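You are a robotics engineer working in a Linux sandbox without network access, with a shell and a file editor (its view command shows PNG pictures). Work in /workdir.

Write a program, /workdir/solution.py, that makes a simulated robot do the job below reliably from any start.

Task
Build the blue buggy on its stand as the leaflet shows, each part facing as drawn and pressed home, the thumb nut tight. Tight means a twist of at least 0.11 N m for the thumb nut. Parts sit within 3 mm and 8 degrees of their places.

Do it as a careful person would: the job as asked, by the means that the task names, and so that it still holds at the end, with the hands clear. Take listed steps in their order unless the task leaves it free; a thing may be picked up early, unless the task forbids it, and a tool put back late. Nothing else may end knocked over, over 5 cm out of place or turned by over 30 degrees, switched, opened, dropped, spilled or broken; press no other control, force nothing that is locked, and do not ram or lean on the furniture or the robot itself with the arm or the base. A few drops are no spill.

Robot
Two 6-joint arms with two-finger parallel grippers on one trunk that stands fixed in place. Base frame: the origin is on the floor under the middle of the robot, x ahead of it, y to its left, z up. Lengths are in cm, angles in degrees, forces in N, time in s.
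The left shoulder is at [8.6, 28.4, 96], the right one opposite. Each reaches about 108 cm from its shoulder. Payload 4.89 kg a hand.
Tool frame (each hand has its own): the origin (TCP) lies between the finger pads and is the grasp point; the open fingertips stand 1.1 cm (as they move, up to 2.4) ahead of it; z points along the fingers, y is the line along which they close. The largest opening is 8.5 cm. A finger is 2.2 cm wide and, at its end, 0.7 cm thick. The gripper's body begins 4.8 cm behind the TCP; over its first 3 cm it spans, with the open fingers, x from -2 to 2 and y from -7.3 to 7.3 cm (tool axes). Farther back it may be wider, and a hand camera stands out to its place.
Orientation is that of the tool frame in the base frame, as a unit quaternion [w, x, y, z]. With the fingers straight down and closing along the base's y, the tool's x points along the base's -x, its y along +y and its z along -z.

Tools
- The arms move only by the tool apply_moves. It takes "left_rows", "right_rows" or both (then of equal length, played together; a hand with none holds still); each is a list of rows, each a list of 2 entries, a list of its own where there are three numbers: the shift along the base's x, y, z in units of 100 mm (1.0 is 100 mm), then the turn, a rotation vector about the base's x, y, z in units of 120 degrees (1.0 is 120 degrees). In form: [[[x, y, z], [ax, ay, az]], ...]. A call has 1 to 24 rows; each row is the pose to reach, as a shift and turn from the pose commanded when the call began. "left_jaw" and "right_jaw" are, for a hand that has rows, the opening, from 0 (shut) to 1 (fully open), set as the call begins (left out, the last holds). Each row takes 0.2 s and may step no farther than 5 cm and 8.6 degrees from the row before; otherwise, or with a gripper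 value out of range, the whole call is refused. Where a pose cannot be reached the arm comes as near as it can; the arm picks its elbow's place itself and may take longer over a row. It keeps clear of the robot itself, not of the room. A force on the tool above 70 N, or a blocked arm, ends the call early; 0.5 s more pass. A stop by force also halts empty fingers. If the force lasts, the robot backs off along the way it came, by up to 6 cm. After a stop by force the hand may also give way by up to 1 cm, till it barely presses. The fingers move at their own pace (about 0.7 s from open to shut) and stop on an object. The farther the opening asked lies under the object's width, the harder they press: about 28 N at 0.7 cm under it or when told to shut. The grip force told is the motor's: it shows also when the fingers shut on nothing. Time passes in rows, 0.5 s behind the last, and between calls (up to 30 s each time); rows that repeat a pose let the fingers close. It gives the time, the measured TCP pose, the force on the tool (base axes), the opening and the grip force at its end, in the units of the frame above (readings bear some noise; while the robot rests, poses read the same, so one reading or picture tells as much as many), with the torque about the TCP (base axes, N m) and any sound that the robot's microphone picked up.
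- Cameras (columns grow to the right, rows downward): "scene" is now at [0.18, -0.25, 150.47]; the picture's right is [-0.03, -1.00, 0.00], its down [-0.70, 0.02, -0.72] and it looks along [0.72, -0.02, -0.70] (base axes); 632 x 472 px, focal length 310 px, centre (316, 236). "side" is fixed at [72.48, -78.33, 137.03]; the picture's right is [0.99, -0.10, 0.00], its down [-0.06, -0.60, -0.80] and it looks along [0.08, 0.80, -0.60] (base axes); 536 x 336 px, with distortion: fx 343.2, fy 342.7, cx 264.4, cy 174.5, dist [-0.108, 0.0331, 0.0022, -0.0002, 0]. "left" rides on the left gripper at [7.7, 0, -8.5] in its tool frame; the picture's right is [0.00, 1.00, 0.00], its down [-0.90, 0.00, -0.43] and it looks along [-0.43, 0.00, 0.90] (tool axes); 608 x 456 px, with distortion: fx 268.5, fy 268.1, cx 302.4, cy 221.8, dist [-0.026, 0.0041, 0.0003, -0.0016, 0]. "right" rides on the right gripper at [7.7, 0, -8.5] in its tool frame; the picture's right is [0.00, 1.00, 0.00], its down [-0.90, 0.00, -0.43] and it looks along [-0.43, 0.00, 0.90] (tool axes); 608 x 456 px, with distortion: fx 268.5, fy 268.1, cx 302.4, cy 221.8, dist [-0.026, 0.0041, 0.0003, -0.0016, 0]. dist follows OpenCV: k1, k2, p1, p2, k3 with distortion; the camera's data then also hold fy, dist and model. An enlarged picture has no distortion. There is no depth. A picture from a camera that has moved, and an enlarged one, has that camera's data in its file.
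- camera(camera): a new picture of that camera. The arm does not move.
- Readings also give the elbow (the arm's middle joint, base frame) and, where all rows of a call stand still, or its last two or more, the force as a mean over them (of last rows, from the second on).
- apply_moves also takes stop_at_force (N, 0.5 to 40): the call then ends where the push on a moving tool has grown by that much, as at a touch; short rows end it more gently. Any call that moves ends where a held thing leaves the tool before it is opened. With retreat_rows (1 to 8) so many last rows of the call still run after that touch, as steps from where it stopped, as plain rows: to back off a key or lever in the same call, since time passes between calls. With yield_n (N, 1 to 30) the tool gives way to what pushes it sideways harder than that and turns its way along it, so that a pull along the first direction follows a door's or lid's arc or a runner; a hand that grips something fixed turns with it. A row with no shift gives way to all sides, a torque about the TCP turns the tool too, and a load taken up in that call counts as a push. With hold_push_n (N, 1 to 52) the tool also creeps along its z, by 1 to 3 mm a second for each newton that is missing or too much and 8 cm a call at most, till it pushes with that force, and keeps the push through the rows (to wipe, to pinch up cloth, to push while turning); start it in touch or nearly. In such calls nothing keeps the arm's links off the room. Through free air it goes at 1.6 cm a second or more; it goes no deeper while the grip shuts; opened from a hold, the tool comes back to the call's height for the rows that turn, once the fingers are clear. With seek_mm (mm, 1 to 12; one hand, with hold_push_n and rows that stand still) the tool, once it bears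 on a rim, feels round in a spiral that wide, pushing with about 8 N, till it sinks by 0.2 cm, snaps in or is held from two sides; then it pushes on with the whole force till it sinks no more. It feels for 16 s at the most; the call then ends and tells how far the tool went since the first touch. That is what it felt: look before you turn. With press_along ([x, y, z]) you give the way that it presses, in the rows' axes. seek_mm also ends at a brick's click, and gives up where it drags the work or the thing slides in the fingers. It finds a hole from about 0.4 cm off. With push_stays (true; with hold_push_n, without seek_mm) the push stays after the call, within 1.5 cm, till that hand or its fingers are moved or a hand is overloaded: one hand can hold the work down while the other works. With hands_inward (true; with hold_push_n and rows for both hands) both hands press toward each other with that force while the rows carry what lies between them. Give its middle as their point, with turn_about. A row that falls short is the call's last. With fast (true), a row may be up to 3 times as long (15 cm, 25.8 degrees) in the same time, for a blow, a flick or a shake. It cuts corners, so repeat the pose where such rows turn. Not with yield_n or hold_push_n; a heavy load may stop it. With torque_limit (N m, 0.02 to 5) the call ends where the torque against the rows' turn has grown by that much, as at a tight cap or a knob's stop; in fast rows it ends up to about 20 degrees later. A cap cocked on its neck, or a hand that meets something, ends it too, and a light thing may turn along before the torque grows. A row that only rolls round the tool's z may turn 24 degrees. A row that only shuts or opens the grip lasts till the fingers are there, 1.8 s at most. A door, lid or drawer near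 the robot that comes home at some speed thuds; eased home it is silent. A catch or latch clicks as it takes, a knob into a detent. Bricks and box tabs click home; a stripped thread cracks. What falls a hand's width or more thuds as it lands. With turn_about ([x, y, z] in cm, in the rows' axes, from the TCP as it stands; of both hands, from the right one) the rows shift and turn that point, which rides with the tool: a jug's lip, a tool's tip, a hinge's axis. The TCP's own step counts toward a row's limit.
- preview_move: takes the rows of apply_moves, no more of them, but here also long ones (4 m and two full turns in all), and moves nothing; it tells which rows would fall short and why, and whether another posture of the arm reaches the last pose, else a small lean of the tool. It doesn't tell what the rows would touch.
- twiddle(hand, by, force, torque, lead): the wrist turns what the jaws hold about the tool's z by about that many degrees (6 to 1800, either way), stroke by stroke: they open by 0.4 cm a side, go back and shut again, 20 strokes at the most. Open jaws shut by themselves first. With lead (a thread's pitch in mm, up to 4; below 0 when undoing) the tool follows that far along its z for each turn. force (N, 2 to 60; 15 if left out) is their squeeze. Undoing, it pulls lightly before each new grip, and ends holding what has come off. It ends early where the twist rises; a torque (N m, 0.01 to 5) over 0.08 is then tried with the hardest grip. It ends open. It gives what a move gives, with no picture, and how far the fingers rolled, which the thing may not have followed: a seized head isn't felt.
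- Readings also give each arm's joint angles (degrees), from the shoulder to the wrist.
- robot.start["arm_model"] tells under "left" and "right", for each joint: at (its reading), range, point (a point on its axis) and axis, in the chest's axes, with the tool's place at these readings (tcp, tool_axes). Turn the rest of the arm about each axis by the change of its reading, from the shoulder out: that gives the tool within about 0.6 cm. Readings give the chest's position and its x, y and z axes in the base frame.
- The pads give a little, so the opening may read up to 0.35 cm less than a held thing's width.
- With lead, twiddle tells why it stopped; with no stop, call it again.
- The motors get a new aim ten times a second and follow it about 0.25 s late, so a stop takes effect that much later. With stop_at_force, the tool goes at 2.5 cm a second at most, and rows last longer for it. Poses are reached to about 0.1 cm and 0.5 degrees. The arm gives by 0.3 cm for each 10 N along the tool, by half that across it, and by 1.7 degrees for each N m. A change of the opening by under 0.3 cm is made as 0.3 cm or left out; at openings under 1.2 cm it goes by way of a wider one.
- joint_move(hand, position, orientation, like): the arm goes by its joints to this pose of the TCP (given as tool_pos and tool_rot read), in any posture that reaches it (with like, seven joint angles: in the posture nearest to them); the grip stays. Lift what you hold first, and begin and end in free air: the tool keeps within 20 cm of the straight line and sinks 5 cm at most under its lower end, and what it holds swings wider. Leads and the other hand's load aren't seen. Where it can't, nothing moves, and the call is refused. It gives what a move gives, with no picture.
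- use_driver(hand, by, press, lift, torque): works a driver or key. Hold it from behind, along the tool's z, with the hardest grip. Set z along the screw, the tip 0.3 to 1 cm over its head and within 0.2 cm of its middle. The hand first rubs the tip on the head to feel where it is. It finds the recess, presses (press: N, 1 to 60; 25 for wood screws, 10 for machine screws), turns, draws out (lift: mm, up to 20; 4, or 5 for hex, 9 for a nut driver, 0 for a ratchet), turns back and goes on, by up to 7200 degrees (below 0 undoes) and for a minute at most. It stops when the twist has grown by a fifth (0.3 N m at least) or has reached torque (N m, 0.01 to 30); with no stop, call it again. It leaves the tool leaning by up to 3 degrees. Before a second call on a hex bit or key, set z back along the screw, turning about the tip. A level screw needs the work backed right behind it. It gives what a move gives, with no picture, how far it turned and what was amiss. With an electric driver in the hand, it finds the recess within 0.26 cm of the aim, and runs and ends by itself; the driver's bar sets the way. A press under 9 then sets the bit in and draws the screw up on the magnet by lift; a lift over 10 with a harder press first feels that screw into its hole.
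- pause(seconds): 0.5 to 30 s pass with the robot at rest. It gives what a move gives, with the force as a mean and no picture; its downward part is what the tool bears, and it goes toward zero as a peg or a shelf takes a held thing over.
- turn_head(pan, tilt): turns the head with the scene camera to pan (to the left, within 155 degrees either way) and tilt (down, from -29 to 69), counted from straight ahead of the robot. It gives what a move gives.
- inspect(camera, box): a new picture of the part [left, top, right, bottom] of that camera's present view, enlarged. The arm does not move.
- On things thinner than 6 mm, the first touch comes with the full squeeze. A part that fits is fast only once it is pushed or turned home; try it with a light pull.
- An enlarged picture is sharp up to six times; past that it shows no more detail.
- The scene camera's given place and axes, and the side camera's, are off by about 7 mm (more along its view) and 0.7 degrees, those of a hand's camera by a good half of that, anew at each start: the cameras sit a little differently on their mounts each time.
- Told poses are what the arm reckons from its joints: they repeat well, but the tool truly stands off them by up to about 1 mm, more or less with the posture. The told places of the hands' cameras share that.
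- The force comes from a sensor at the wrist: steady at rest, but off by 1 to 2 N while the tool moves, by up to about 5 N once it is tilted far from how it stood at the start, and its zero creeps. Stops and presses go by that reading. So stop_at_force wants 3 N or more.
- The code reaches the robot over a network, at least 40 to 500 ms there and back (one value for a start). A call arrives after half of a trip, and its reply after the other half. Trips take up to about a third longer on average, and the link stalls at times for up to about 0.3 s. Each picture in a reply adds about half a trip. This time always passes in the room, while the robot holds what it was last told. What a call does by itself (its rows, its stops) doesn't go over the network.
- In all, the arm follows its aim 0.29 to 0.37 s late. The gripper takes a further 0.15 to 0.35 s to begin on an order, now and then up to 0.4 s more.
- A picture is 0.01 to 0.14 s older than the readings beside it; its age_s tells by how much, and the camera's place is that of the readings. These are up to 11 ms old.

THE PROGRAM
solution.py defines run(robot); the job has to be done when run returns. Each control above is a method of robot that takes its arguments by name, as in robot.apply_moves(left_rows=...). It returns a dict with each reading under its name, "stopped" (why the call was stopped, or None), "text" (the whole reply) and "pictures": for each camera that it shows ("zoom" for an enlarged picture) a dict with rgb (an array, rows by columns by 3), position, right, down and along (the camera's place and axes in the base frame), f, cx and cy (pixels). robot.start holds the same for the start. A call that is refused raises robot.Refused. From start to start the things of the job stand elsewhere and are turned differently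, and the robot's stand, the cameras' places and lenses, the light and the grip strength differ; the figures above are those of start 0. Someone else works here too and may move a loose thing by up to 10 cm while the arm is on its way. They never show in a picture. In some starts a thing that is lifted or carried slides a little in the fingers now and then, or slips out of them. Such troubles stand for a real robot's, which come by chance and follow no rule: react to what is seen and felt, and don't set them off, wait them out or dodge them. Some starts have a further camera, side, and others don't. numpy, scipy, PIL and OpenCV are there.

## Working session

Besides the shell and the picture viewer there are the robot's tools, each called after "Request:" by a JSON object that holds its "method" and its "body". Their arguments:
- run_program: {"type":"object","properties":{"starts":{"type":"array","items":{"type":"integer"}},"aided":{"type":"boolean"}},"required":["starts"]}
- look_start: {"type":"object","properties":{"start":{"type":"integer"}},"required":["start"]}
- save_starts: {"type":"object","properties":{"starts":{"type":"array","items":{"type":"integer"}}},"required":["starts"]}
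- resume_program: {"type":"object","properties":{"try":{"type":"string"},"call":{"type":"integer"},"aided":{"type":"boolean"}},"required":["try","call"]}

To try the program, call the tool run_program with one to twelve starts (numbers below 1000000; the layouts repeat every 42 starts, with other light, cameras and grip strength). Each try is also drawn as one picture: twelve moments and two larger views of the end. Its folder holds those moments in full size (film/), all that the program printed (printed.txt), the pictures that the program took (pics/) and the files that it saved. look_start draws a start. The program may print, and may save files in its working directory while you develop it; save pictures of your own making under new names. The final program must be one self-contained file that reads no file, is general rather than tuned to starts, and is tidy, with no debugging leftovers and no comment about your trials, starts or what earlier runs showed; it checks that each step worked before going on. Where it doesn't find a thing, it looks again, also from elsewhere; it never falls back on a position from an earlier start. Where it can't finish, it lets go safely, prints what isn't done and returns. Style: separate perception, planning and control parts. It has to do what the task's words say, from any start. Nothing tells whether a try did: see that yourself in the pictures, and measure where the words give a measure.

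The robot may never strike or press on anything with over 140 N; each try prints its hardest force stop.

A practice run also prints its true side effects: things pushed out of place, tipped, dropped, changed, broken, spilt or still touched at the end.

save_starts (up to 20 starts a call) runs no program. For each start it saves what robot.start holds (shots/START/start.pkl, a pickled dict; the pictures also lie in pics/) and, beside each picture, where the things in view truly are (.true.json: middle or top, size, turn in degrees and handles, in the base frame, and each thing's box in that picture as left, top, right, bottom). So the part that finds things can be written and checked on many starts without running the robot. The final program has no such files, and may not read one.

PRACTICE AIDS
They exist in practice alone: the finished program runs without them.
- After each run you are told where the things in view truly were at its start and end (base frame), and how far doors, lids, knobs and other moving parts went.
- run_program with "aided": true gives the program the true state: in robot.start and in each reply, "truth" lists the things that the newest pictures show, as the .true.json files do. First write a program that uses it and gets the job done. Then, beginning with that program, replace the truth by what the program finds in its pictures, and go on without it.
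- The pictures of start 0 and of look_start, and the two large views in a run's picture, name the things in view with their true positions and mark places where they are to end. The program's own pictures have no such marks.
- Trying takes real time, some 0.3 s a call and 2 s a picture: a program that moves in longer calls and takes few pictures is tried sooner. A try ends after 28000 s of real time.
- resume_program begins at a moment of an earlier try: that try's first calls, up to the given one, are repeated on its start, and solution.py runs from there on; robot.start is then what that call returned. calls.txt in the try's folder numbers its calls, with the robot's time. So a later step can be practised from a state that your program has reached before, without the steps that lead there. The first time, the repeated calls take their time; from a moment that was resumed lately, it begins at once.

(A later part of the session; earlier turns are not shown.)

```bash
cd /workdir && cat src/00_head.py src/10_kit.py
```

```text
"""Builds the blue buggy on its stand.

The file has six parts: geometry, the kit, perception, planning, control and the job.
Lengths are in cm, angles in degrees, forces in N. A pose is a 4 x 4 matrix.
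"""
import itertools
from contextlib import suppress
from dataclasses import dataclass, field
from functools import lru_cache, partial

import cv2
import numpy as np
from numpy.lib.stride_tricks import sliding_window_view
from scipy import ndimage
from scipy.optimize import least_squares
from scipy.spatial import ConvexHull
from scipy.spatial.transform import Rotation


# ======================================================================================
# The kit: what its parts look like, how they can be held, and where they belong
# ======================================================================================
# Each part is drawn as it sits on the buggy: x to the rear, y to the robot's left, z up.

# Hue, chroma and log brightness against the bare table, and the spread of each.
PAINT_COLOURS = {
    'table': (0, 0.0, -0.08, 0.012, 0.012, 0.2),
    'card': (53, 0.153, -0.32, 0.017, 0.011, 0.3),
    'pink': (20, 0.135, -0.3, 0.025, 0.018, 0.45),
    'black': (0, 0.0, -1.2, 0.04, 0.03, 0.35),
    'white': (48, 0.02, 0.36, 0.02, 0.013, 0.18),
    'silver': (60, 0.03, -0.3, 0.3, 0.3, 3.0),
    'red': (30, 0.47, -0.6, 0.11, 0.025, 0.38),
    'orange': (49, 0.35, -0.45, 0.045, 0.018, 0.45),
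    'yellow': (70, 0.34, -0.35, 0.05, 0.025, 0.45),
    'gold': (62, 0.27, -0.6, 0.09, 0.03, 0.4),
    'green': (166, 0.19, -0.65, 0.08, 0.028, 0.3),
    'teal': (-149, 0.2, -0.45, 0.06, 0.018, 0.33),
    'blue': (-114, 0.25, -0.4, 0.06, 0.025, 0.3),
}
PAINTS = list(PAINT_COLOURS)
SIDES = {'right': -1, 'left': 1}
BOTH = (-1, 1)
STAND_HEIGHT = 4.7
CARD_THICKNESS = 0.6
ROOM_TO_WALL = 72


def pin_row(x, count, zs):
    return [box(about(x, 0.032), about(0.254 * (k - (count - 1) / 2), 0.032), zs, 'gold')
            for k in range(count)]


def pole_marks(x, y, arm, stroke, face):
    """A minus at y and a plus opposite it."""
    return [solid for s in BOTH for solid in (
        box(about(x, stroke), about(s * y, arm), decal(face), 'white'),
        box((x + s * stroke, x + s * arm), about(-y, stroke), decal(face), 'white'))]


def chassis_solids():
    plate = [(x, s * y, z) for x, y in ((-10, 3.8), (-9.3, 5), (10, 5)) for s in BOTH
             for z in (0, -0.3)]
    solids = [Solid(np.array(plate, float), 'blue')]
    for s in BOTH:
        solids += walls((-0.585, 6.385), (s * 2.525, s * 4.978), (0, 0.68), 0.23, 'black')
        solids += walls(about(-8.5, 0.565), about(s * 3.8, 0.565), (0, 1), 0.24, 'black')
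        for centre in ((-4.6, s * 2.45), (-2.8, s * 2.45)):
            solids += [disc(2, centre, 0.3, (0, 0.8), 'white', 16),
                       lathe(2, centre, [(0.145, 0.8), (0.145, 1.13), (0.07, 1.3)], 'white', 16)]
    return solids + walls(about(8.3, 1.223), about(0, 3.078), (0, 1.18), 0.23, 'black') + [
        box(about(8.3, 1.11), (-3.1, -2.88), (0, 1.21), 'red'),
        box(about(-8.5, 0.155), about(0, 0.54), (0, 0.85), 'black'),
        box(about(0.5, 0.155), about(0, 0.795), (0.3, 1.14), 'black'),
        box(about(0.5, 0.45), about(0, 0.99), (0, 0.3), 'black'),
        box(about(3.9, 0.49), about(0, 0.49), (0, 2.88), 'black'),
        lathe(2, (3.9, 0), [(0.25, 2.88), (0.25, 3.84), (0.15, 4)], 'silver', 16),
        box((-4.19, -3.21), (3.17, 4.64), decal(0), 'white'),
        *[box(about(8.3, 0.35), about(y, 0.2), decal(0), 'gold') for y in (-0.8, 0, 0.8)],
        *pole_marks(8.3, 3.8, 0.37, 0.1, 0)]


def stand_solids():
    solids = [box((-9.5, 10.9), about(0, 6.2), (-STAND_HEIGHT, -4), 'black'),
              box((-9.2, -7.4), about(0, 1.5), (-4, -0.3), 'card'),
              box((10.06, 10.7), about(0, 3), (-4, 0.3), 'card')]
    for x, s in itertools.product((-4.3, 9.1), BOTH):
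        solids += [box(about(x, 0.8), (s * 3, s * 5.8), (-4, -0.3), 'card'),
                   box(about(x, 0.8), (s * 5.07, s * 5.8), (-0.3, 0.3), 'card')]
    return solids


def card_solids(side):
    def block(x, y, half_x, half_y, top):
        return box(about(x, half_x), about(y, half_y), (CARD_THICKNESS, top), 'pink')

    solids = [box((-11.5, 11.5), (-10, 10), (0, CARD_THICKNESS), 'card'),
              block(-8.2, -side * 6.8, 0.69, 0.69, 1.7),
              *walls((3.35, 10.45), (side * 3.98, side * 6.52), (CARD_THICKNESS, 1.05), 0.25, 'pink'),
              *walls((4.6, 9.4), (-side * 2.98, -side * 6.02), (CARD_THICKNESS, 1.15), 0.35, 'pink')]
    if side < 0:
        return solids + [block(-0.8, -5.2, 2.15, 2.28, 1.7), block(-8.2, -6.4, 0.5, 1.1, 1.7)]
    return solids + [block(-0.8, 5, 1.6, 2.27, 1.7), block(-1.3, -4.5, 0.4, 1.9, 2.2),
                     block(-0.6, -4.5, 0.3, 0.88, 1.7), block(-8.2, 0.5, 1.48, 0.48, 1.38),
                     block(-8.2, 6.5, 1.48, 0.48, 1.38)]


def motor_solids():
    """The right motor, about its shaft; turned over, it is the left one."""
    return [box((-2.61, 1.09), about(0, 0.95), about(0, 1.1), 'yellow', 0.14),
            box((-4.81, -2.61), about(0, 0.745), about(0, 1.015), 'silver', 0.5),
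            box((-5.03, -2.61), about(0, 0.82), about(0, 0.29), 'white', 0.05),
            box((-5.31, -4.82), about(0, 0.753), about(0, 1.005), 'black', 0.2),
            lathe(1, (0, 0), [(0.268, -0.95), (0.268, -2.12), (0.158, -2.257)], 'white', 16)]


def clamp_solids():
    return [solid for s in BOTH for solid in (
        box(about(0, 1), (s * 0.545, s * 4.7), about(0, 0.395), 'white'),
        box((s * 0.545, s), about(0, 0.545), about(0, 0.395), 'white'))]


def nut_solids():
    return [disc(2, (0, 0), 1.18, (-0.5, 0.5), 'red', 24), disc(2, (0, 0), 0.69, (-1, -0.5), 'red'),
            disc(2, (0, 0), 0.27, decal(0.5), 'black', 16),
            disc(2, (0, 0), 0.27, decal(-1, -1), 'black', 16)]


def wheel_solids():
    """The right wheel, with its spokes toward -y."""
    lip = [(2.08, 0.66), (2.793, 0.66), (2.793, 0.78), (2.58, 1.08), (2.08, 1.08)]
    lip = lathe(1, (0, 0), lip, 'black', 32).corners.reshape(5, 32, 3)
    return [lathe(1, (0, 0), [(2.58, -1.08), (2.795, -0.78), (2.795, 0.68)], 'black', 32),
            disc(1, (0, 0), 2.125, decal(-1.08, -1), 'yellow', 32),
            disc(1, (0, 0), 1.85, decal(-1.085, -1), 'yellow', 32),
            disc(1, (0, 0), 2.13, (0.58, 0.945), 'yellow', 32),
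            disc(1, (0, 0), 0.595, (0.945, 1.095), 'yellow', 16),
            disc(1, (0, 0), 0.27, decal(1.095), 'gold', 12),
            *[Solid(lip[:, [k - 1, k]].reshape(-1, 3), 'black') for k in range(32)]]


def controller_solids():
    return [box(about(0, 2.105), about(0, 2.805), (-0.16, 0), 'green'),
            box(about(-1.905, 0.14), about(0, 1.58), (0, 0.9), 'black'),
            box(about(1.905, 0.14), about(0, 2.08), (0, 0.9), 'black'),
            box(about(0, 0.485), (1.63, 3), (0, 0.67), 'silver'),
            box(about(0, 0.31), (-1.68, 0.875), (0, 0.58), 'black'),
            disc(2, (1.06, 1), 0.22, (0, 0.54), 'black', 12),
            *[disc(2, centre, 0.16, decal(0), 'black', 12)
              for centre in grid((-0.9, 0.9), (-2.45, 2.45))]]


def shield_solids():
    solids = [box(about(0, 2.1), about(0, 2.6), (-0.16, 0), 'red'),
              box(about(0, 1.095), (-0.42, 1.62), (0, 1.085), 'black'),
              box(about(0, 1.25), (-2.37, -1.73), (0, 0.69), 'blue'),
              box(about(0, 1.25), (-2.37, -1.84), (0.69, 0.98), 'blue'),
              *[disc(2, (x, -1.07), 0.22, (0, 0.705), 'black', 12) for x in BOTH]]
    for x, pins in ((-1.905, 12), (1.905, 16)):
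        solids += [box(about(x, 0.125), about(0, 0.127 * pins), (-0.41, -0.16), 'black'),
                   box(about(x, 0.032), about(0, 0.127 * pins - 0.095), (-1.01, -0.41), 'gold')]
    return solids


def battery_solids():
    return [box(about(0, 0.952), about(0, 2.785), about(0, 1.39), 'orange', 0.2),
            box(about(0, 0.96), (-2.81, -2.5), (0.13, 1.41), 'red', 0.12),
            *[box(decal(s * 0.952, s), about(0, 2.205), about(0, 0.805), 'white') for s in BOTH],
            *[box(about(0, 0.35), about(y, 0.2), decal(-1.39, -1), 'gold') for y in (-0.8, 0, 0.8)],
            *pole_marks(0, 2, 0.29, 0.085, 1.39)]


def receiver_solids():
    return [box(about(0, 0.69), about(0, 1.29), about(0, 0.745), 'black', 0.08),
            box(about(0, 0.12), about(0, 0.765), (-1, -0.745), 'black'),
            box(about(0, 0.555), about(0, 1.1), decal(0.745), 'white'),
            *pin_row(0, 6, (-1.6, -1))]


def sensor_solids():
    solids = [box(about(0, 0.08), about(0, 2.25), about(0, 1.045), 'teal'),
              box((0.08, 0.275), about(0, 1.7), about(0, 0.695), 'black'),
              box(about(0, 0.125), about(0, 0.505), (-1.3, -1.045), 'black'),
              *pin_row(0, 4, (-1.9, -1.3))]
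    for centre in ((-1.3, 0), (1.3, 0)):
        solids += [disc(0, centre, 0.795, (-1.19, -0.08), 'silver'),
                   disc(0, centre, 0.645, decal(-1.19, -1), 'black')]
    return solids


def lamp_solids():
    return [lathe(0, (0, 0), [(0.795, -0.7), (0.8, 0.3), (0.6, 0.9)], 'white'),
            lathe(0, (0, 0), [(0.67, -0.7), (0.5, -0.83)], 'yellow'),
            box(about(0.095, 0.545), about(0, 0.54), (-1.25, -0.76), 'white', 0.03),
            box(about(0.095, 0.293), about(0, 0.293), (-2.05, -1.25), 'white')]


@dataclass
class Pinch:
    """Two faces for the pads, across one axis of a block; holds are tried at every step round it.

    The block may be rolled about the part's x.
    """
    axis: int
    spans: tuple
    cost: float = 0.0
    step: float = 7.5
    roll: float = 0.0


@dataclass
class Mark:
    """What alone tells a part from its half turn about z: an orange patch, or spokes, on one face."""
    spots: np.ndarray
    facing: np.ndarray
    spoked: bool = False


@dataclass(eq=False)
class Kind:
    """A sort of part.

    It is told from afar by its key paint. It lies still with one of its rests turned upward.
    It may turn about its axle, or by one of its turns, and look and fit the same.
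    A finger presses it home at its press points.
    """
    shape: Shape
    key_paint: str
    pinches: list
    rests: list
    press_points: list
    axle: np.ndarray = None
    turns: tuple = (np.eye(3),)
    mark: Mark = None

    def twins(self, where, step=20):
        """The poses that are as good as this one; about an axle, the first has its x level."""
        if self.axle is None:
            return where @ pose(rot=np.array(self.turns))
        level = np.cross(self.axle, where[2, :3])
        first = swing(self.axle, X, level if norm(level) > 0.1 else where[1, :3])
        return where @ pose(rot=turn(self.axle, first + np.arange(0, 360, step)))

    def nearest_twin(self, where, goal):
        """The twin of a pose that is least turned from the goal."""
        return max(self.twins(where, 1), key=lambda twin: np.sum(twin[:3, :3] * goal[:3, :3]))


MOTOR = Kind(
    Shape(motor_solids()), 'yellow',
    [Pinch(1, ((-2.5, -0.6), about(0, 0.95), about(0, 0.95))),
     Pinch(2, ((-2.5, -0.3), about(0, 0.8), about(0, 1.1)), 1),
     Pinch(0, ((-5.31, 1.09), about(0, 0.55), about(0, 0.8)), 3)],
    [Z, -Z, -Y], [(-1.7, 0, 0)])
CLAMP = Kind(
    Shape(clamp_solids()), 'white',
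    [Pinch(0, (about(0, 1), about(0, 1.1), about(0, 0.35))),
     Pinch(2, (about(0, 0.95), (1, 3.2), about(0, 0.395)), 3)],
    [Z], [(0, -2.6, 0), (0, 2.6, 0)], turns=(np.eye(3), turn(X, 180), turn(Y, 180), turn(Z, 180)))
NUT = Kind(
    Shape(nut_solids()), 'red',
    [Pinch(0, (about(0, 1.19), (0, 0), about(0, 0.45)), step=3)],
    [Z, -Z, Y, unit((0, 1, 1))], [], axle=Z)
WHEEL = Kind(
    Shape(wheel_solids(), 0.13), 'yellow',
    [Pinch(0, (about(0, 2.8), about(0, 0.75), (0, 0))),
     Pinch(1, (about(0, 1), about(0, 1.08), (1.2, 2.4)), 4)],
    [-Y, Y, Z], [(0, 0, 0)], axle=Y,
    mark=Mark(turn(Y, np.arange(0, 360, 5)) @ (1.25, -1.1, 0), -Y, spoked=True))
CONTROLLER = Kind(
    Shape(controller_solids()), 'green',
    [Pinch(0, (about(0, 2.105), about(0, 1.1), (-0.16, 0))),
     Pinch(0, (about(0, 2.045), about(0, 1.1), (0.15, 0.9)), 2),
     Pinch(1, (about(0, 0.48), (-2.805, 3), (-0.16, 0.1)), 3)],
    [Z], [(0, -0.9, 0), (0, 2.2, 0)])
SHIELD = Kind(
    Shape(shield_solids()), 'red',
    [Pinch(0, (about(0, 2.1), about(0, 1.1), (-0.16, 0)), 1),
     Pinch(1, (about(0, 1.1), about(0, 2.6), (-0.16, 0)), 1),
     Pinch(0, (about(0, 1.095), (-0.4, 1.6), (0.15, 1.05)), 1),
     Pinch(1, (about(0, 1), (-2.37, 1.62), (0.15, 0.95)))],
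    [Z], [(0, 0.3, 0)])
BATTERY = Kind(
    Shape(battery_solids()), 'orange',
    [Pinch(0, (about(0, 0.952), about(0, 1.1), about(0, 1.2))),
     Pinch(1, (about(0, 0.75), about(0, 2.8), about(0, 1.2)), 0.5),
     Pinch(2, (about(0, 0.75), about(0, 1.1), about(0, 1.39)))],
    [Z, X, -X, -Z], [(0, 0, 0)])
RECEIVER = Kind(
    Shape(receiver_solids(), 0.08), 'black',
    [Pinch(0, (about(0, 0.69), about(0, 1.2), about(0, 0.67))),
     Pinch(1, (about(0, 0.6), about(0, 1.29), about(0, 0.67))),
     Pinch(2, ((0, 0), about(0, 0.63), (-1.6, 0.745)), 4)],
    [X, -X, Y, -Y, -Z], [(0, 0, 0)], mark=Mark(grid((-0.25, 0, 0.25), (0.6, 0.72, 0.84), [0.75]), Z))
SENSOR = Kind(
    Shape(sensor_solids(), 0.08), 'teal',
    [Pinch(1, (about(0, 0.08), about(0, 2.25), about(0, 1))),
     Pinch(0, ((-1.19, 0.275), about(0, 1), about(0, 0.6)), 0.5),
     Pinch(2, ((0, 0), about(0, 0.38), (-1.9, 1.045)), 6)],
    [X, -X], [(0, 0, 0)])
LAMP = Kind(
    Shape(lamp_solids(), 0.08), 'white',
    [Pinch(0, ((-0.83, 0.9), about(0, 0.25), about(0, 0.25))),
     Pinch(1, ((-0.65, 0.3), about(0, 0.8), (0, 0)), 1),
     *(Pinch(2, ((-0.2, 0.3), (0, 0), (-2.065, 0.8)), 3, roll=11 * s) for s in BOTH)],
    [Y, -Y, -X, X], [(0.1, 0, 0)])

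CHASSIS = Shape(chassis_solids(), 0.12)
STAND = Shape(stand_solids(), 0.4)
CARDS = {side: Shape(card_solids(sign), 0.3) for side, sign in SIDES.items()}


@dataclass(eq=False)
class Slot:
    """A place on the chassis, and the part for it.

    The part goes in along the way: loosely for the lead-in, then closely for the depth. Over the
    last of that, the bite, it has to be pressed till it snaps, or screwed on with a pitch (mm).
    It comes with the card on one side, in a holder at a known pose on it, or loose.
    """
    name: str
    kind: Kind
    place: np.ndarray
    depth: float
    bite: float
    side: str
    holder: np.ndarray = None
    way: np.ndarray = field(default_factory=lambda: -Z)
    pitch: float = 0.0
    lead_in: float = 0.0

    @property
    def sideways(self):
        return self.way[2] == 0

    @property
    def snaps(self):
        return self.bite > 0 and not self.pitch

    @property
    def hover(self):
        """How far from home the part is held to be lined up."""
        return self.depth + self.lead_in + 1.1

    @property
    def mouth(self):
        """How far from home the part is at most once it has entered."""
        return self.depth - 0.17


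OVER = turn(X, 180)
SLOTS = [
    Slot('right motor', MOTOR, pose((5.01, -3.75, 1.1)), 0.68, 0, 'right', pose((9, -5.25, 1.7))),
    Slot('left motor', MOTOR, pose((5.01, 3.75, 1.1), OVER), 0.68, 0, 'left',
         pose((9, 5.25, 1.7), OVER)),
    Slot('motor clamp', CLAMP, pose((3.9, 0, 2.6)), 0.68, 0, 'left', pose((-8.2, 3.5, 1.8)),
         lead_in=1.12),
    Slot('thumb nut', NUT, pose((3.9, 0, 4)), 1.0, 0.38, 'right', pitch=0.8),
    Slot('right wheel', WHEEL, pose((5.01, -6.24, 1.1)), 0.65, 0.15, 'right',
         pose((7, 4.5, 3.4)), Y, lead_in=0.3),
    Slot('left wheel', WHEEL, pose((5.01, 6.24, 1.1), OVER), 0.65, 0.15, 'left',
         pose((7, -4.5, 3.4), OVER), -Y, lead_in=0.3),
    Slot('controller', CONTROLLER, pose((-3.7, 0, 0.96)), 0.5, 0.15, 'left', pose((-0.8, 5, 1.86))),
    Slot('driver shield', SHIELD, pose((-3.7, 0, 2.25)), 0.6, 0.42, 'right'),
    Slot('battery pack', BATTERY, pose((8.3, 0, 1.4)), 1.2, 0.22, 'right'),
    Slot('receiver', RECEIVER, pose((0.5, 0, 2.14)), 0.6, 0.3, 'right'),
    Slot('distance sensor', SENSOR, pose((-8.5, 0, 2.15)), 0.6, 0.22, 'left'),
    Slot('right lamp', LAMP, pose((-8.595, -3.8, 2.25)), 0.8, 0.35, 'right'),
    Slot('left lamp', LAMP, pose((-8.595, 3.8, 2.25)), 0.8, 0.35, 'left'),
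]


# The gripper, in the tool frame.
FULL_OPENING = 8.5
PAD_HALF_WIDTH, PAD_LENGTH = 1.1, 3.75
WRIST_RADIUS, ARM_RADIUS = 6.0, 11.0
DOWN = np.diag([-1.0, 1.0, -1.0])
TOWARD_CAMERA = unit((7.7, 0, -10))


def fingertip(gap):
    """How far the fingertips stand ahead of the tool's centre at this opening."""
    return np.sqrt(5.75 ** 2 - (gap / 2 - 0.55) ** 2) - 3.3


def finger_solids(gap, sweep=0.0):
    """The pads and their backings, with the room that they sweep in opening a little."""
    tip, inner, outer = fingertip(gap), gap / 2, gap / 2 + sweep
    outline = [(0.8, tip), (1.02, tip - 0.08), (1.1, tip - 0.3), (1.1, tip - PAD_LENGTH)]
    return [solid for s in BOTH for solid in (
        Solid(np.array([(t * x, s * y, z) for x, z in outline for t in BOTH
                        for y in (inner, outer + 0.75)]), 'black'),
        box(about(0, 0.8), (s * (inner + 0.7), s * (outer + 1.35)), (tip - PAD_LENGTH, tip - 0.5),
            'black'))]


def hand_solids(gap):
    """The linkage, the body with its fittings, and the camera."""
    tip, half = fingertip(gap), gap / 2
    linkage = [(1.35, half + 0.05, tip - 3.75), (1.35, half + 1.4, tip - 3.5),
               (1.2, half + 3.1, tip - 4.3), (1.2, 6.3 + 0.25 * half, -7.2 - 0.5 * half),
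               (1.95, half * 0.7 + 1.6, tip - 6), (1.95, 4, -10), (1.95, 0.6, -7)]
    return [Solid(np.array([(t * x, s * y, z) for x, y, z in linkage for t in BOTH]), 'black')
            for s in BOTH] + [
        box(about(0, 1.95), about(0, 4.2), (-10.5, -4.8), 'black'),
        disc(2, (0, 0), 4, (-21, -10.2), 'black', 12),
        box((-5.4, -3), about(0, 1.6), (-12.3, -8.8), 'black'),
        box((-4.7, -3), about(0, 0.7), (-18.5, -17.1), 'black'),
        box((3.5, 9.7), about(0, 1.55), (-12.4, -8.7), 'black')]


@lru_cache(64)
def gripper_shape(gap):
    """What a hand's own camera sees of it."""
    return Shape(finger_solids(gap) + hand_solids(gap)[:3], 1.0)
```

```bash
cd /workdir && cat src/24_world.py src/50_scout.py
```

```text
@dataclass(eq=False)
class Thing:
    """Something on the table, and its pose if that is known.

    A part is fast once it has snapped in or is tight, and fitted once it has been checked.
    It's unread while its mark hasn't been seen.
    """
    shape: Shape
    pose: np.ndarray = None
    slot: Slot = None
    doubtful: bool = False
    unread: bool = False
    fast: bool = False
    fitted: bool = False
    regrasps: int = 0
    blocked_ways: tuple = ()

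    @property
    def kind(self):
        return self.slot.kind

    @property
    def middle(self):
        return apply(self.pose, self.shape.middle)

    @property
    def half_turns(self):
        """Its pose, and the one that only a mark tells from it."""
        return self.pose @ pose(rot=turn(Z, [0, 180]))


class World:
    """What is believed about the table and the things on it."""

    USUAL_TABLE_HEIGHT = 74.0

    def __init__(self):
        self.chassis, self.stand = Thing(CHASSIS), Thing(STAND)
        self.cards = {side: Thing(shape) for side, shape in CARDS.items()}
        self.parts = [Thing(slot.kind.shape, slot=slot) for slot in SLOTS]
        self.level = self.USUAL_TABLE_HEIGHT
        self.edge = None
        self.bare_places = np.zeros((0, 2))

    def things(self, *but):
        """The shapes and poses of all that has been found."""
        return [(thing.shape, thing.pose)
                for thing in (self.chassis, self.stand, *self.cards.values(), *self.parts)
                if thing.pose is not None and thing not in but]

    def goal(self, part):
        return self.chassis.pose @ part.slot.place

    def way_in(self, part):
        return self.chassis.pose[:3, :3] @ part.slot.way

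    def set_up(self, chassis):
        """Takes the chassis, level on its stand, as the measure of the table's height."""
        self.chassis.pose = self.stand.pose = chassis
        self.level = chassis[2, 3] - STAND_HEIGHT

    def move_chassis(self, where):
        """Moves the buggy and its stand over the table."""
        where = levelled(shifted(where, Z * (self.chassis.pose - where)[2, 3]))
        change = where @ inverse(self.chassis.pose)
        for thing in (self.chassis, self.stand, *(part for part in self.parts if part.fitted)):
            thing.pose = change @ thing.pose

    def floor_under(self, point):
        """The height of the table, card or chassis plate at a place."""
        if np.all(abs(apply(inverse(self.chassis.pose), point)[:2]) < (10, 5)):
            return self.level + STAND_HEIGHT
        on_card = any(np.all(abs(apply(inverse(card.pose), point)[:2]) < (11.5, 10))
                      for card in self.cards.values() if card.pose is not None)
        return self.level + CARD_THICKNESS * on_card

    def floors_near(self, point):
        """The heights at which a thing near a place may rest."""
        highest = max(self.floor_under(point + 2 * shift) for shift in (X, Y, -X, -Y)) - self.level
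        return self.level + np.arange(0, min(3.2 * highest + 0.4, STAND_HEIGHT + 4.5), 0.3)

    def resting_places(self):
        """Points on the bare table and on the cards."""
        on_card = grid(np.arange(-8, 9), np.arange(-7, 8), [CARD_THICKNESS])
        return np.concatenate([np.insert(self.bare_places, 2, self.level, axis=1),
                               *(apply(card.pose, on_card) for card in self.cards.values())])

    def within_work_area(self, points):
        across = points[..., :2] - self.chassis.pose[:2, 3]
        return (points[..., 0] > self.edge) & (across[..., 0] < 30) & (abs(across[..., 1]) < 56)


def blobs(strength, width, count):
    """The pixels where a map, blurred to this width, peaks highest."""
    smooth = cv2.GaussianBlur(strength, (0, 0), width)
    peaks = np.argwhere((smooth == ndimage.maximum_filter(smooth, int(3 * width))) & (smooth > 0.04))
    return peaks[np.argsort(-smooth[tuple(peaks.T)])[:count], ::-1]


def unexplained(view, paint, things):
    """The chance of a paint at each pixel, save where known things show that paint."""
    chance = paint_chances(view, cv2.GaussianBlur(view.rgb, (0, 0), 0.8))[..., PAINTS.index(paint)]
    chance = np.ascontiguousarray(chance)
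    for shape, where in [*things, *view.blockers]:
        for solid in shape.solids:
            if paint == solid.paint or paint == 'white' and solid.paint == 'silver':
                corners = apply(where, solid.corners)
                hull = cv2.convexHull(view.project(corners).clip(-4000, 4000).astype(np.int32))
                border = 2 * (solid.rounding + 0.15) * view.scale(corners.mean(0))
                cv2.fillConvexPoly(chance, hull, 0)
                cv2.polylines(chance, [hull], True, 0, int(np.clip(border, 1, 60)))
    return chance


def spot_chassis(view, level):
    """Places in a wide picture where a blue plate may lie."""
    places = grid(np.arange(45, 115, 1.0), np.arange(-60, 60, 1.0), [level + STAND_HEIGHT])
    pixels = view.project(places).reshape(70, 120, 2)
    blue = paint_chances(view, view.sample(pixels))[..., PAINTS.index('blue')]
    plate = cv2.blur(blue, (9, 17)) - cv2.blur(blue, (21, 31))
    return [places[row * 120 + column] for column, row in blobs(plate, 2, 4)]


def find_chassis(view, near, reach):
    """The best fit of the bare chassis with the top of its plate near a point."""
    floors = near[2] - 0.3 + np.linspace(-0.7, 0.7, 7) * min(reach, 3)
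    best = finder(CHASSIS).lying([view], near + Z * CHASSIS.middle[2], reach,
                                 turn(Z, np.arange(-12, 13, 2)), floors, 4)
    for shares in ((-0.04, -0.02, 0, 0.02, 0.04), (-0.01, 0, 0.01)):
        starts = [shifted(levelled(best.pose), share * (best.pose[:3, 3] - view.eye))
                  for share in shares]
        best = max(best, *(judge([view], CHASSIS, start, 0.3) for start in starts),
                   key=lambda fit: fit.edges)
    return best


def sight_chassis(views, near):
    """The views in which the bare chassis is clearly made out, each with its own fit."""
    fits = [find_chassis(view, near, 3) for view in views]
    near = max(fits, key=lambda fit: fit.edges).pose[:3, 3]
    fits = [fit if fit.edges > 0.65 else find_chassis(view, near, 0.8)
            for view, fit in zip(views, fits)]
    return [(view, fit) for view, fit in zip(views, fits) if fit.edges > 0.55]


def track_chassis(views, world, reach):
    """The fit of the chassis, with the parts on it, within reach of where it's believed to be."""
    believed = world.chassis.pose

    def fit(where):
        change = where @ inverse(believed)
        others = [(part.shape, change @ part.pose if part.fitted else part.pose)
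                  for part in world.parts if part.pose is not None]
        return judge(views, CHASSIS, where, 0.3, belief(where, 0.5, 1), others, 1200)

    best = fit(believed)
    if best.edges < 0.55:
        rotations = turn(Z, np.arange(-3 * reach, 3 * reach + 1, 2)) @ believed[:3, :3]
        found = finder(CHASSIS).lying(views, world.chassis.middle, reach, rotations,
                                      believed[2, 3] + np.array([-0.3, 0.1]), 4)
        best = max(best, fit(best.pose), fit(found.pose), key=lambda f: f.evidence)
    return best


def calibrate(sightings, chassis):
    """Solves for the cameras' errors and the chassis' pose, from its fits in many views."""
    cameras = list({view.camera: None for view, _ in sightings})
    floor = np.diag([0.03 ** 2] * 3 + [0.002 ** 2] * 3)
    rows = [(view, inverse(view.pose) @ fit.pose, np.linalg.inv(np.linalg.cholesky(
        np.linalg.inv(fit.information + 1e-3 * np.eye(6)) + floor))) for view, fit in sightings]

    def misfits(twists):
        where, *errors = twists.reshape(-1, 6)
        out = [(errors / np.array([0.5] * 3 + [0.009] * 3)).ravel()]
        for view, local, weight in rows:
            seen = view.told @ twisted(np.eye(4), errors[cameras.index(view.camera)]) @ local
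            out.append(weight @ twist_between(twisted(chassis, where), seen))
        return np.concatenate(out)

    solved = least_squares(misfits, np.zeros(6 + 6 * len(cameras)), loss='soft_l1', f_scale=2)
    where, *errors = solved.x.reshape(-1, 6)
    for camera, error in zip(cameras, errors):
        camera.error = twisted(np.eye(4), error)
    return twisted(chassis, where)


def find_table_edge(view, world):
    """The x of the table's front edge: the first line across the picture before the stand."""
    x, y = world.chassis.pose[:2, 3]
    xs, ys = np.arange(x - 13, x - 23, -0.1), np.arange(y - 16, y + 16, 0.5)
    pixels = view.project(grid(ys, xs, [world.level])[:, [1, 0, 2]])
    colours = np.log(view.sample(pixels.reshape(len(ys), -1, 2)) + 10)
    steps = norm(np.median(ndimage.gaussian_filter1d(colours, 1.5, axis=1, order=1), axis=0))
    return xs[np.argmax(steps > 0.3 * steps.max())]


def find_bare_places(views, world):
    """Places near the front edge around which the pictures show nothing but table."""
    xs, ys = world.edge + np.arange(0.6, 22, 0.25), world.chassis.pose[1, 3] + np.arange(-50, 50, 0.25)
    places, bare = grid(xs, ys, [world.level]), np.zeros((len(xs), len(ys)), bool)
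    for view in views:
        colours = view.sample(view.project(places).reshape(*bare.shape, 2))
        features = colour_features(cv2.blur(colours, (3, 3)) / view.camera.white)
        plain = (norm(features[..., :2]) < 0.05) & (features[..., 2] > -0.7)
        bare |= plain & view.shows(places).reshape(bare.shape)
    roomy = ndimage.distance_transform_edt(np.pad(bare, 1))[1:-1, 1:-1] * 0.25 > 3
    return places.reshape(*bare.shape, 3)[::4, ::4, :2][roomy[::4, ::4]]


def find_card(view, side, world):
    """The best fit of the parts card that lies to one side of the chassis."""
    shape, near = CARDS[side], world.chassis.pose[:3, 3] + SIDES[side] * 21 * Y
    others = world.things(world.cards[side], *world.parts)
    return finder(shape).lying([view], np.r_[near[:2], world.level + shape.middle[2]], 9,
                               turn(Z, np.arange(-24, 25, 2)), [world.level], 3, others)


def fit_card(views, card, world):
    """Refines a card's pose; it lies flat on the table."""
    flat = levelled(shifted(card.pose, Z * (world.level - card.pose[2, 3])))
    return judge(views, card.shape, flat, 0.3, belief(flat, (1, 1, 0.02), (0.05, 0.05, 3)),
                 world.things(card))


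def overlaps(shape, where, things):
    """Whether a fair share of the shape would lie inside other things."""
    points = apply(where, 0.8 * shape.skin_points[:80] + 0.2 * shape.middle)
    return any((other.depths(apply(inverse(there), points)).max(1) > 0.05).mean() > 0.15
               for other, there in things
               if norm(apply(there, other.middle) - where[:3, 3]) < other.radius + shape.radius)


def find_loose(views, part, world):
    """Fits of a part at the places where its key paint shows and no known thing explains it."""
    others, shape, fits = world.things(part), part.shape, []
    rotations = np.concatenate([any_rotation()[::2], spins(part.kind.rests, 10)])
    for view in views:
        scale = view.scale(view.on_level(view.size / 2, world.level))
        chance = unexplained(view, part.kind.key_paint, others)
        places = view.on_level(grid(*map(np.arange, chance.shape))[:, ::-1], world.level + 1)
        chance *= world.within_work_area(places).reshape(chance.shape)
        labels, _ = ndimage.label(chance > 0.5)
        vast = np.bincount(labels.ravel()) > 12 * (shape.radius * scale) ** 2
        chance[ndimage.binary_dilation(vast[labels] & (labels > 0), iterations=4)] = 0
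        for pixel in blobs(chance, 0.3 * shape.radius * scale, 3):
            floor = world.floor_under(view.on_level(pixel, world.level + STAND_HEIGHT + 1))
            if floor < world.level + STAND_HEIGHT:
                floor = world.floor_under(view.on_level(pixel, world.level + 1))
            fits.append(finder(shape).lying([view], view.on_level(pixel, floor + 1),
                                            0.6 + 0.4 * shape.radius, rotations, [floor], 6, others))
    distinct = []
    for fit in sorted(fits, key=lambda fit: -fit.score):
        if fit.score > 0.6 and not overlaps(shape, fit.pose, others) and \
                all(apart(fit.pose, other.pose)[0] > 2.5 for other in distinct):
            distinct.append(fit)
    return distinct


def find_near(views, part, world):
    """The best fit of a part, in any posture, near where it's believed to be."""
    others, middle = world.things(part), part.middle
    believed = judge(views, part.shape, part.pose, 0.3, None, others)
    searched = finder(part.shape).lying(views, middle, 1.8, any_rotation(),
                                        world.floors_near(middle), 14, others)
    return searched if searched.score > believed.score + 0.03 else believed


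def mark_strength(view, mark, where, others):
    """From 1 where a part at this pose shows its mark to -1 where it lacks it; 0 if hidden."""
    spots = apply(where, mark.spots)
    seen = view.shows(spots, others)
    if seen.mean() < 0.4 or unit(view.eye - spots.mean(0)) @ where[:3, :3] @ mark.facing < 0.25:
        return 0.0
    colours = colour_features(view.sample(view.project(spots[None, seen]))[0] / view.camera.white)
    if not mark.spoked:
        return min(np.mean(colours @ turn(Z, PAINT_COLOURS['orange'][0]) @ X) / 0.1 - 1, 1)
    bright, half = colours[:, 2], len(spots) // 12
    ripple = bright[half:-half] - (bright[2 * half:] + bright[:-2 * half]) / 2
    return min(abs(ripple).mean() / 0.065 - 1, 1)


def read_mark(views, part, world):
    """Gives a marked part the half turn that it may need; tells whether the pictures show which."""
    if part.kind.mark is None:
        return True
    kept, turned = (sum(mark_strength(view, part.kind.mark, where, world.things(part))
                        for view in views) for where in part.half_turns)
    if turned > kept + 0.4:
        part.pose = part.half_turns[1]
    return abs(kept - turned) > 0.4


def find_in_hand(view, part, tool, grip, others):
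    """The fit of a held part, which the pads keep square to them but may let sink and turn."""
    def fit(where, degrees):
        prior = belief(where, (0.12, 0.1, 0.12), (1.2, degrees, 1.2), tool[:3, :3])
        return judge([view], part.shape, where, 0.2, prior, others)

    pads, held = tool @ pose(1.5 * Z), tool @ grip
    rivals = [fit(shifted(held, -sunk * way_out(tool)), 2) for sunk in np.arange(0.2, 1.5, 0.2)]
    rivals += [fit(pads @ pose(rot=turn(Y, degrees)) @ inverse(pads) @ held, 6)
               for degrees in (-40, -25, -12, 12, 25, 40)]
    kept, slid = fit(held, 1.2), max(rivals, key=lambda f: f.evidence)
    return slid if slid.evidence > kept.evidence + 0.05 else kept


def misfit(part, chassis, where):
    """How far a part stands short of its place, how far aside, and by what angle it's turned."""
    place = part.slot.place
    local = part.kind.nearest_twin(inverse(chassis) @ where, place)
    offset = apply(place, part.shape.middle) - apply(local, part.shape.middle)
    return offset @ part.slot.way, norm(np.cross(offset, part.slot.way)), apart(local, place)[1]


# ======================================================================================
# The job
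# ======================================================================================

class Scout:
    """Takes the cameras round to find the chassis, the cards and the parts."""

    HEAD_ANGLES = ((0, 42), (20, 42), (-20, 42), (0, 55), (0, 30))
    CALIBRATION_OUTLOOKS = ((100, 15), (30, 35), (10, 0), (-50, 20))

    def __init__(self, link, world, arms):
        self.world, self.arms, self.head = world, arms, Head(link)

    def survey(self):
        world = self.world
        self.arms.park_both()
        front, fit = self._spot_chassis()
        world.set_up(levelled(fit.pose))
        world.edge = find_table_edge(front, world)
        sightings = [(front, fit)]
        for hand in self.arms.hands.values():
            sightings += self._calibration_round(hand)
        world.set_up(levelled(calibrate(sightings, world.chassis.pose)))
        world.edge = find_table_edge(front, world)
        overview = self._overlook()
        world.bare_places = find_bare_places(overview, world)
        for side, view in zip(SIDES, overview[:2]):
            overview += self._find_card(side, view)
        for side in reversed(SIDES):
            parts = [part for part in world.parts if part.slot.side == side]
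            for part in sorted(parts, key=lambda p: (p.slot.holder is None, -p.shape.radius)):
                with suppress(Lost):
                    self.locate(part, overview)

    def _spot_chassis(self):
        for angles in self.HEAD_ANGLES:
            wide = self.head.face(*angles)
            ahead = np.array([80, 0, self.world.level])
            learn_white([self.head.look(ahead, 30)])
            for near in spot_chassis(wide, self.world.level):
                view = self.head.look(near - 2 * Z, 22)
                fit = find_chassis(view, near, 4)
                if fit.good:
                    return view, fit
        raise Setback("the chassis isn't to be seen")

    def _calibration_round(self, hand):
        """Fits of the chassis in views from several sides."""
        target, views = apply(self.world.chassis.pose, -X), []
        for heading, lean in self.CALIBRATION_OUTLOOKS:
            tool = sighting_poses(hand.mount, target, 28, outlook(-SIDES[hand.side] * heading, lean))
            if np.isfinite(hand.arm.strain(hand.arm.solve(tool[None]))[0]):
                self.arms.travel(hand, tool, FULL_OPENING)
                views.append(hand.look(target, 11))
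        learn_white(views)
        sightings = sight_chassis(views, self.world.chassis.pose[:3, 3])
        if len(sightings) < 2:
            raise Setback(f"the {hand.side} camera doesn't make out the chassis")
        return sightings

    def _overlook(self):
        """The scene camera's views of the table to the right and to the left of the stand."""
        self.arms.park_both()
        middle = self.world.chassis.pose[:3, 3] - 3 * Z
        return [self.head.look(middle + 23 * sign * Y, 27) for sign in SIDES.values()]

    def _find_card(self, side, overview):
        """Finds a card and the holders on it; gives the hand camera's views of it."""
        world, card = self.world, self.world.cards[side]
        card.pose = find_card(overview, side, world).pose
        views = self.look_round(self.arms.hands[side], card, 2, 34, 17)
        fit = fit_card(views, card, world)
        if not fit.good:
            fit = max((find_card(view, side, world) for view in views), key=lambda f: f.score)
            card.pose = fit.pose
            fit = fit_card(views, card, world)
        card.pose = fit.pose
        for part in world.parts:
            if part.slot.side == side and part.slot.holder is not None:
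                part.pose = card.pose @ part.slot.holder
        return views

    def nearest_hand(self, point):
        """The hand on that side of the robot; near the middle, the one that is already out."""
        return max(self.arms.hands.values(), key=lambda hand: SIDES[hand.side] * point[1] +
                   24 * (apart(hand.pose, hand.parking)[0] > 1))

    def look_round(self, hand, thing, count, distance, half, earlier=()):
        """Pictures of a thing from several sides."""
        lookouts = Lookouts(hand.arm, hand.mount, Relief(self.world), thing,
                            self.world.things(thing), distance)
        if not len(lookouts.tools):
            raise Setback(f"the {hand.side} camera can't be brought there")
        views = list(earlier)
        for _ in range(count):
            tool = lookouts.best(hand.pose, [view.eye for view in views])
            self.arms.travel(hand, tool, FULL_OPENING)
            views.append(hand.look(thing.middle, half))
        return views

    def look_closely(self, part):
        """Measures a part's pose, if it lies about where it's believed to."""
        hand, half = self.nearest_hand(part.middle), max(part.shape.radius + 2, 4.5)
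        views, part.unread = [], False
        for count in (2, 1):
            views = self.look_round(hand, part, count, 23, half, views)
            fit = find_near(views, part, self.world)
            part.pose = fit.pose
            part.unread = not read_mark(views, part, self.world)
            if fit.score < 0.75 or fit.good and not part.unread:
                break
        if not fit.good or overlaps(part.shape, fit.pose, self.world.things(part)):
            part.pose = None
        return part.pose is not None

    def _sweep(self, side):
        """A hand camera's views of the table and the chassis on its side."""
        hand, views = self.arms.hands[side], []
        for x, y, heading in ((-8, 8, 60), (8, 8, 60), (12, 26, 20), (-8, 30, 0)):
            target = apply(self.world.chassis.pose, (x, SIDES[side] * y, -3))
            tool = sighting_poses(hand.mount, target, 33, outlook(-SIDES[side] * heading, 5))
            if np.isfinite(hand.arm.strain(hand.arm.solve(tool[None]))[0]):
                self.arms.travel(hand, tool, FULL_OPENING)
                views.append(hand.look(target, 18))
        return views

    def _look_about(self, where):
        """Wide views of the place where a part was last known to be."""
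        spot = Thing(NUT.shape, where)
        return self.look_round(self.nearest_hand(spot.middle), spot, 2, 33, 16)

    def locate(self, part, overview=()):
        """Finds a loose part: where it's believed to be, else wherever its like shows."""
        last, side, tried = part.pose, part.slot.side, []
        if last is not None and self.look_closely(part):
            return
        other = next(s for s in SIDES if s != side)
        for take_views in (lambda: overview, lambda: () if last is None else self._look_about(last),
                           self._overlook, partial(self._sweep, side), partial(self._sweep, other)):
            fits = find_loose(take_views(), part, self.world)
            fits.sort(key=lambda fit: -fit.score - 0.5 * (
                SIDES[side] * (fit.pose[1, 3] - self.world.chassis.pose[1, 3]) > 0))
            for fit in [f for f in fits if all(apart(f.pose, t)[0] > 1.5 for t in tried)][:3]:
                tried.append(fit.pose)
                part.pose = fit.pose
                if self.look_closely(part):
                    return
        raise Lost(f"the {part.slot.name} isn't to be found")

    def locate_chassis(self):
        chassis = self.world.chassis
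        for hand in self.arms.hands.values():
            fit = track_chassis(self.look_round(hand, chassis, 2, 32, 18), self.world, 11)
            if fit.edges > 0.45:
                self.world.move_chassis(fit.pose)
                chassis.doubtful = False
                return
        raise Lost("the chassis isn't to be found")

    def inspect(self, part):
        """Measures how a part that has been put into its slot sits there."""
        world = self.world
        views = self.look_round(self.nearest_hand(part.middle), part, 2, 23, part.shape.radius + 4)
        chassis = track_chassis(views, world, 2.5)
        if chassis.edges < 0.45:
            world.chassis.doubtful = True
            raise Setback("the chassis isn't where it was")
        goal = chassis.pose @ part.slot.place
        distance, degrees = apart(goal, world.goal(part))
        if distance > 0.25 or degrees > 1.5:
            world.move_chassis(chassis.pose)
        fit = max((judge(views, part.shape, start, 0.3, belief(start, 0.5, 8), world.things(part))
                   for start in (part.pose, part.kind.nearest_twin(goal, part.pose))),
                  key=lambda fit: fit.evidence)
        if not fit.confirmed:
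            raise Setback("it doesn't show in its place")
        part.pose = fit.pose
        read_mark(views, part, world)
        return misfit(part, chassis.pose, part.pose)
```

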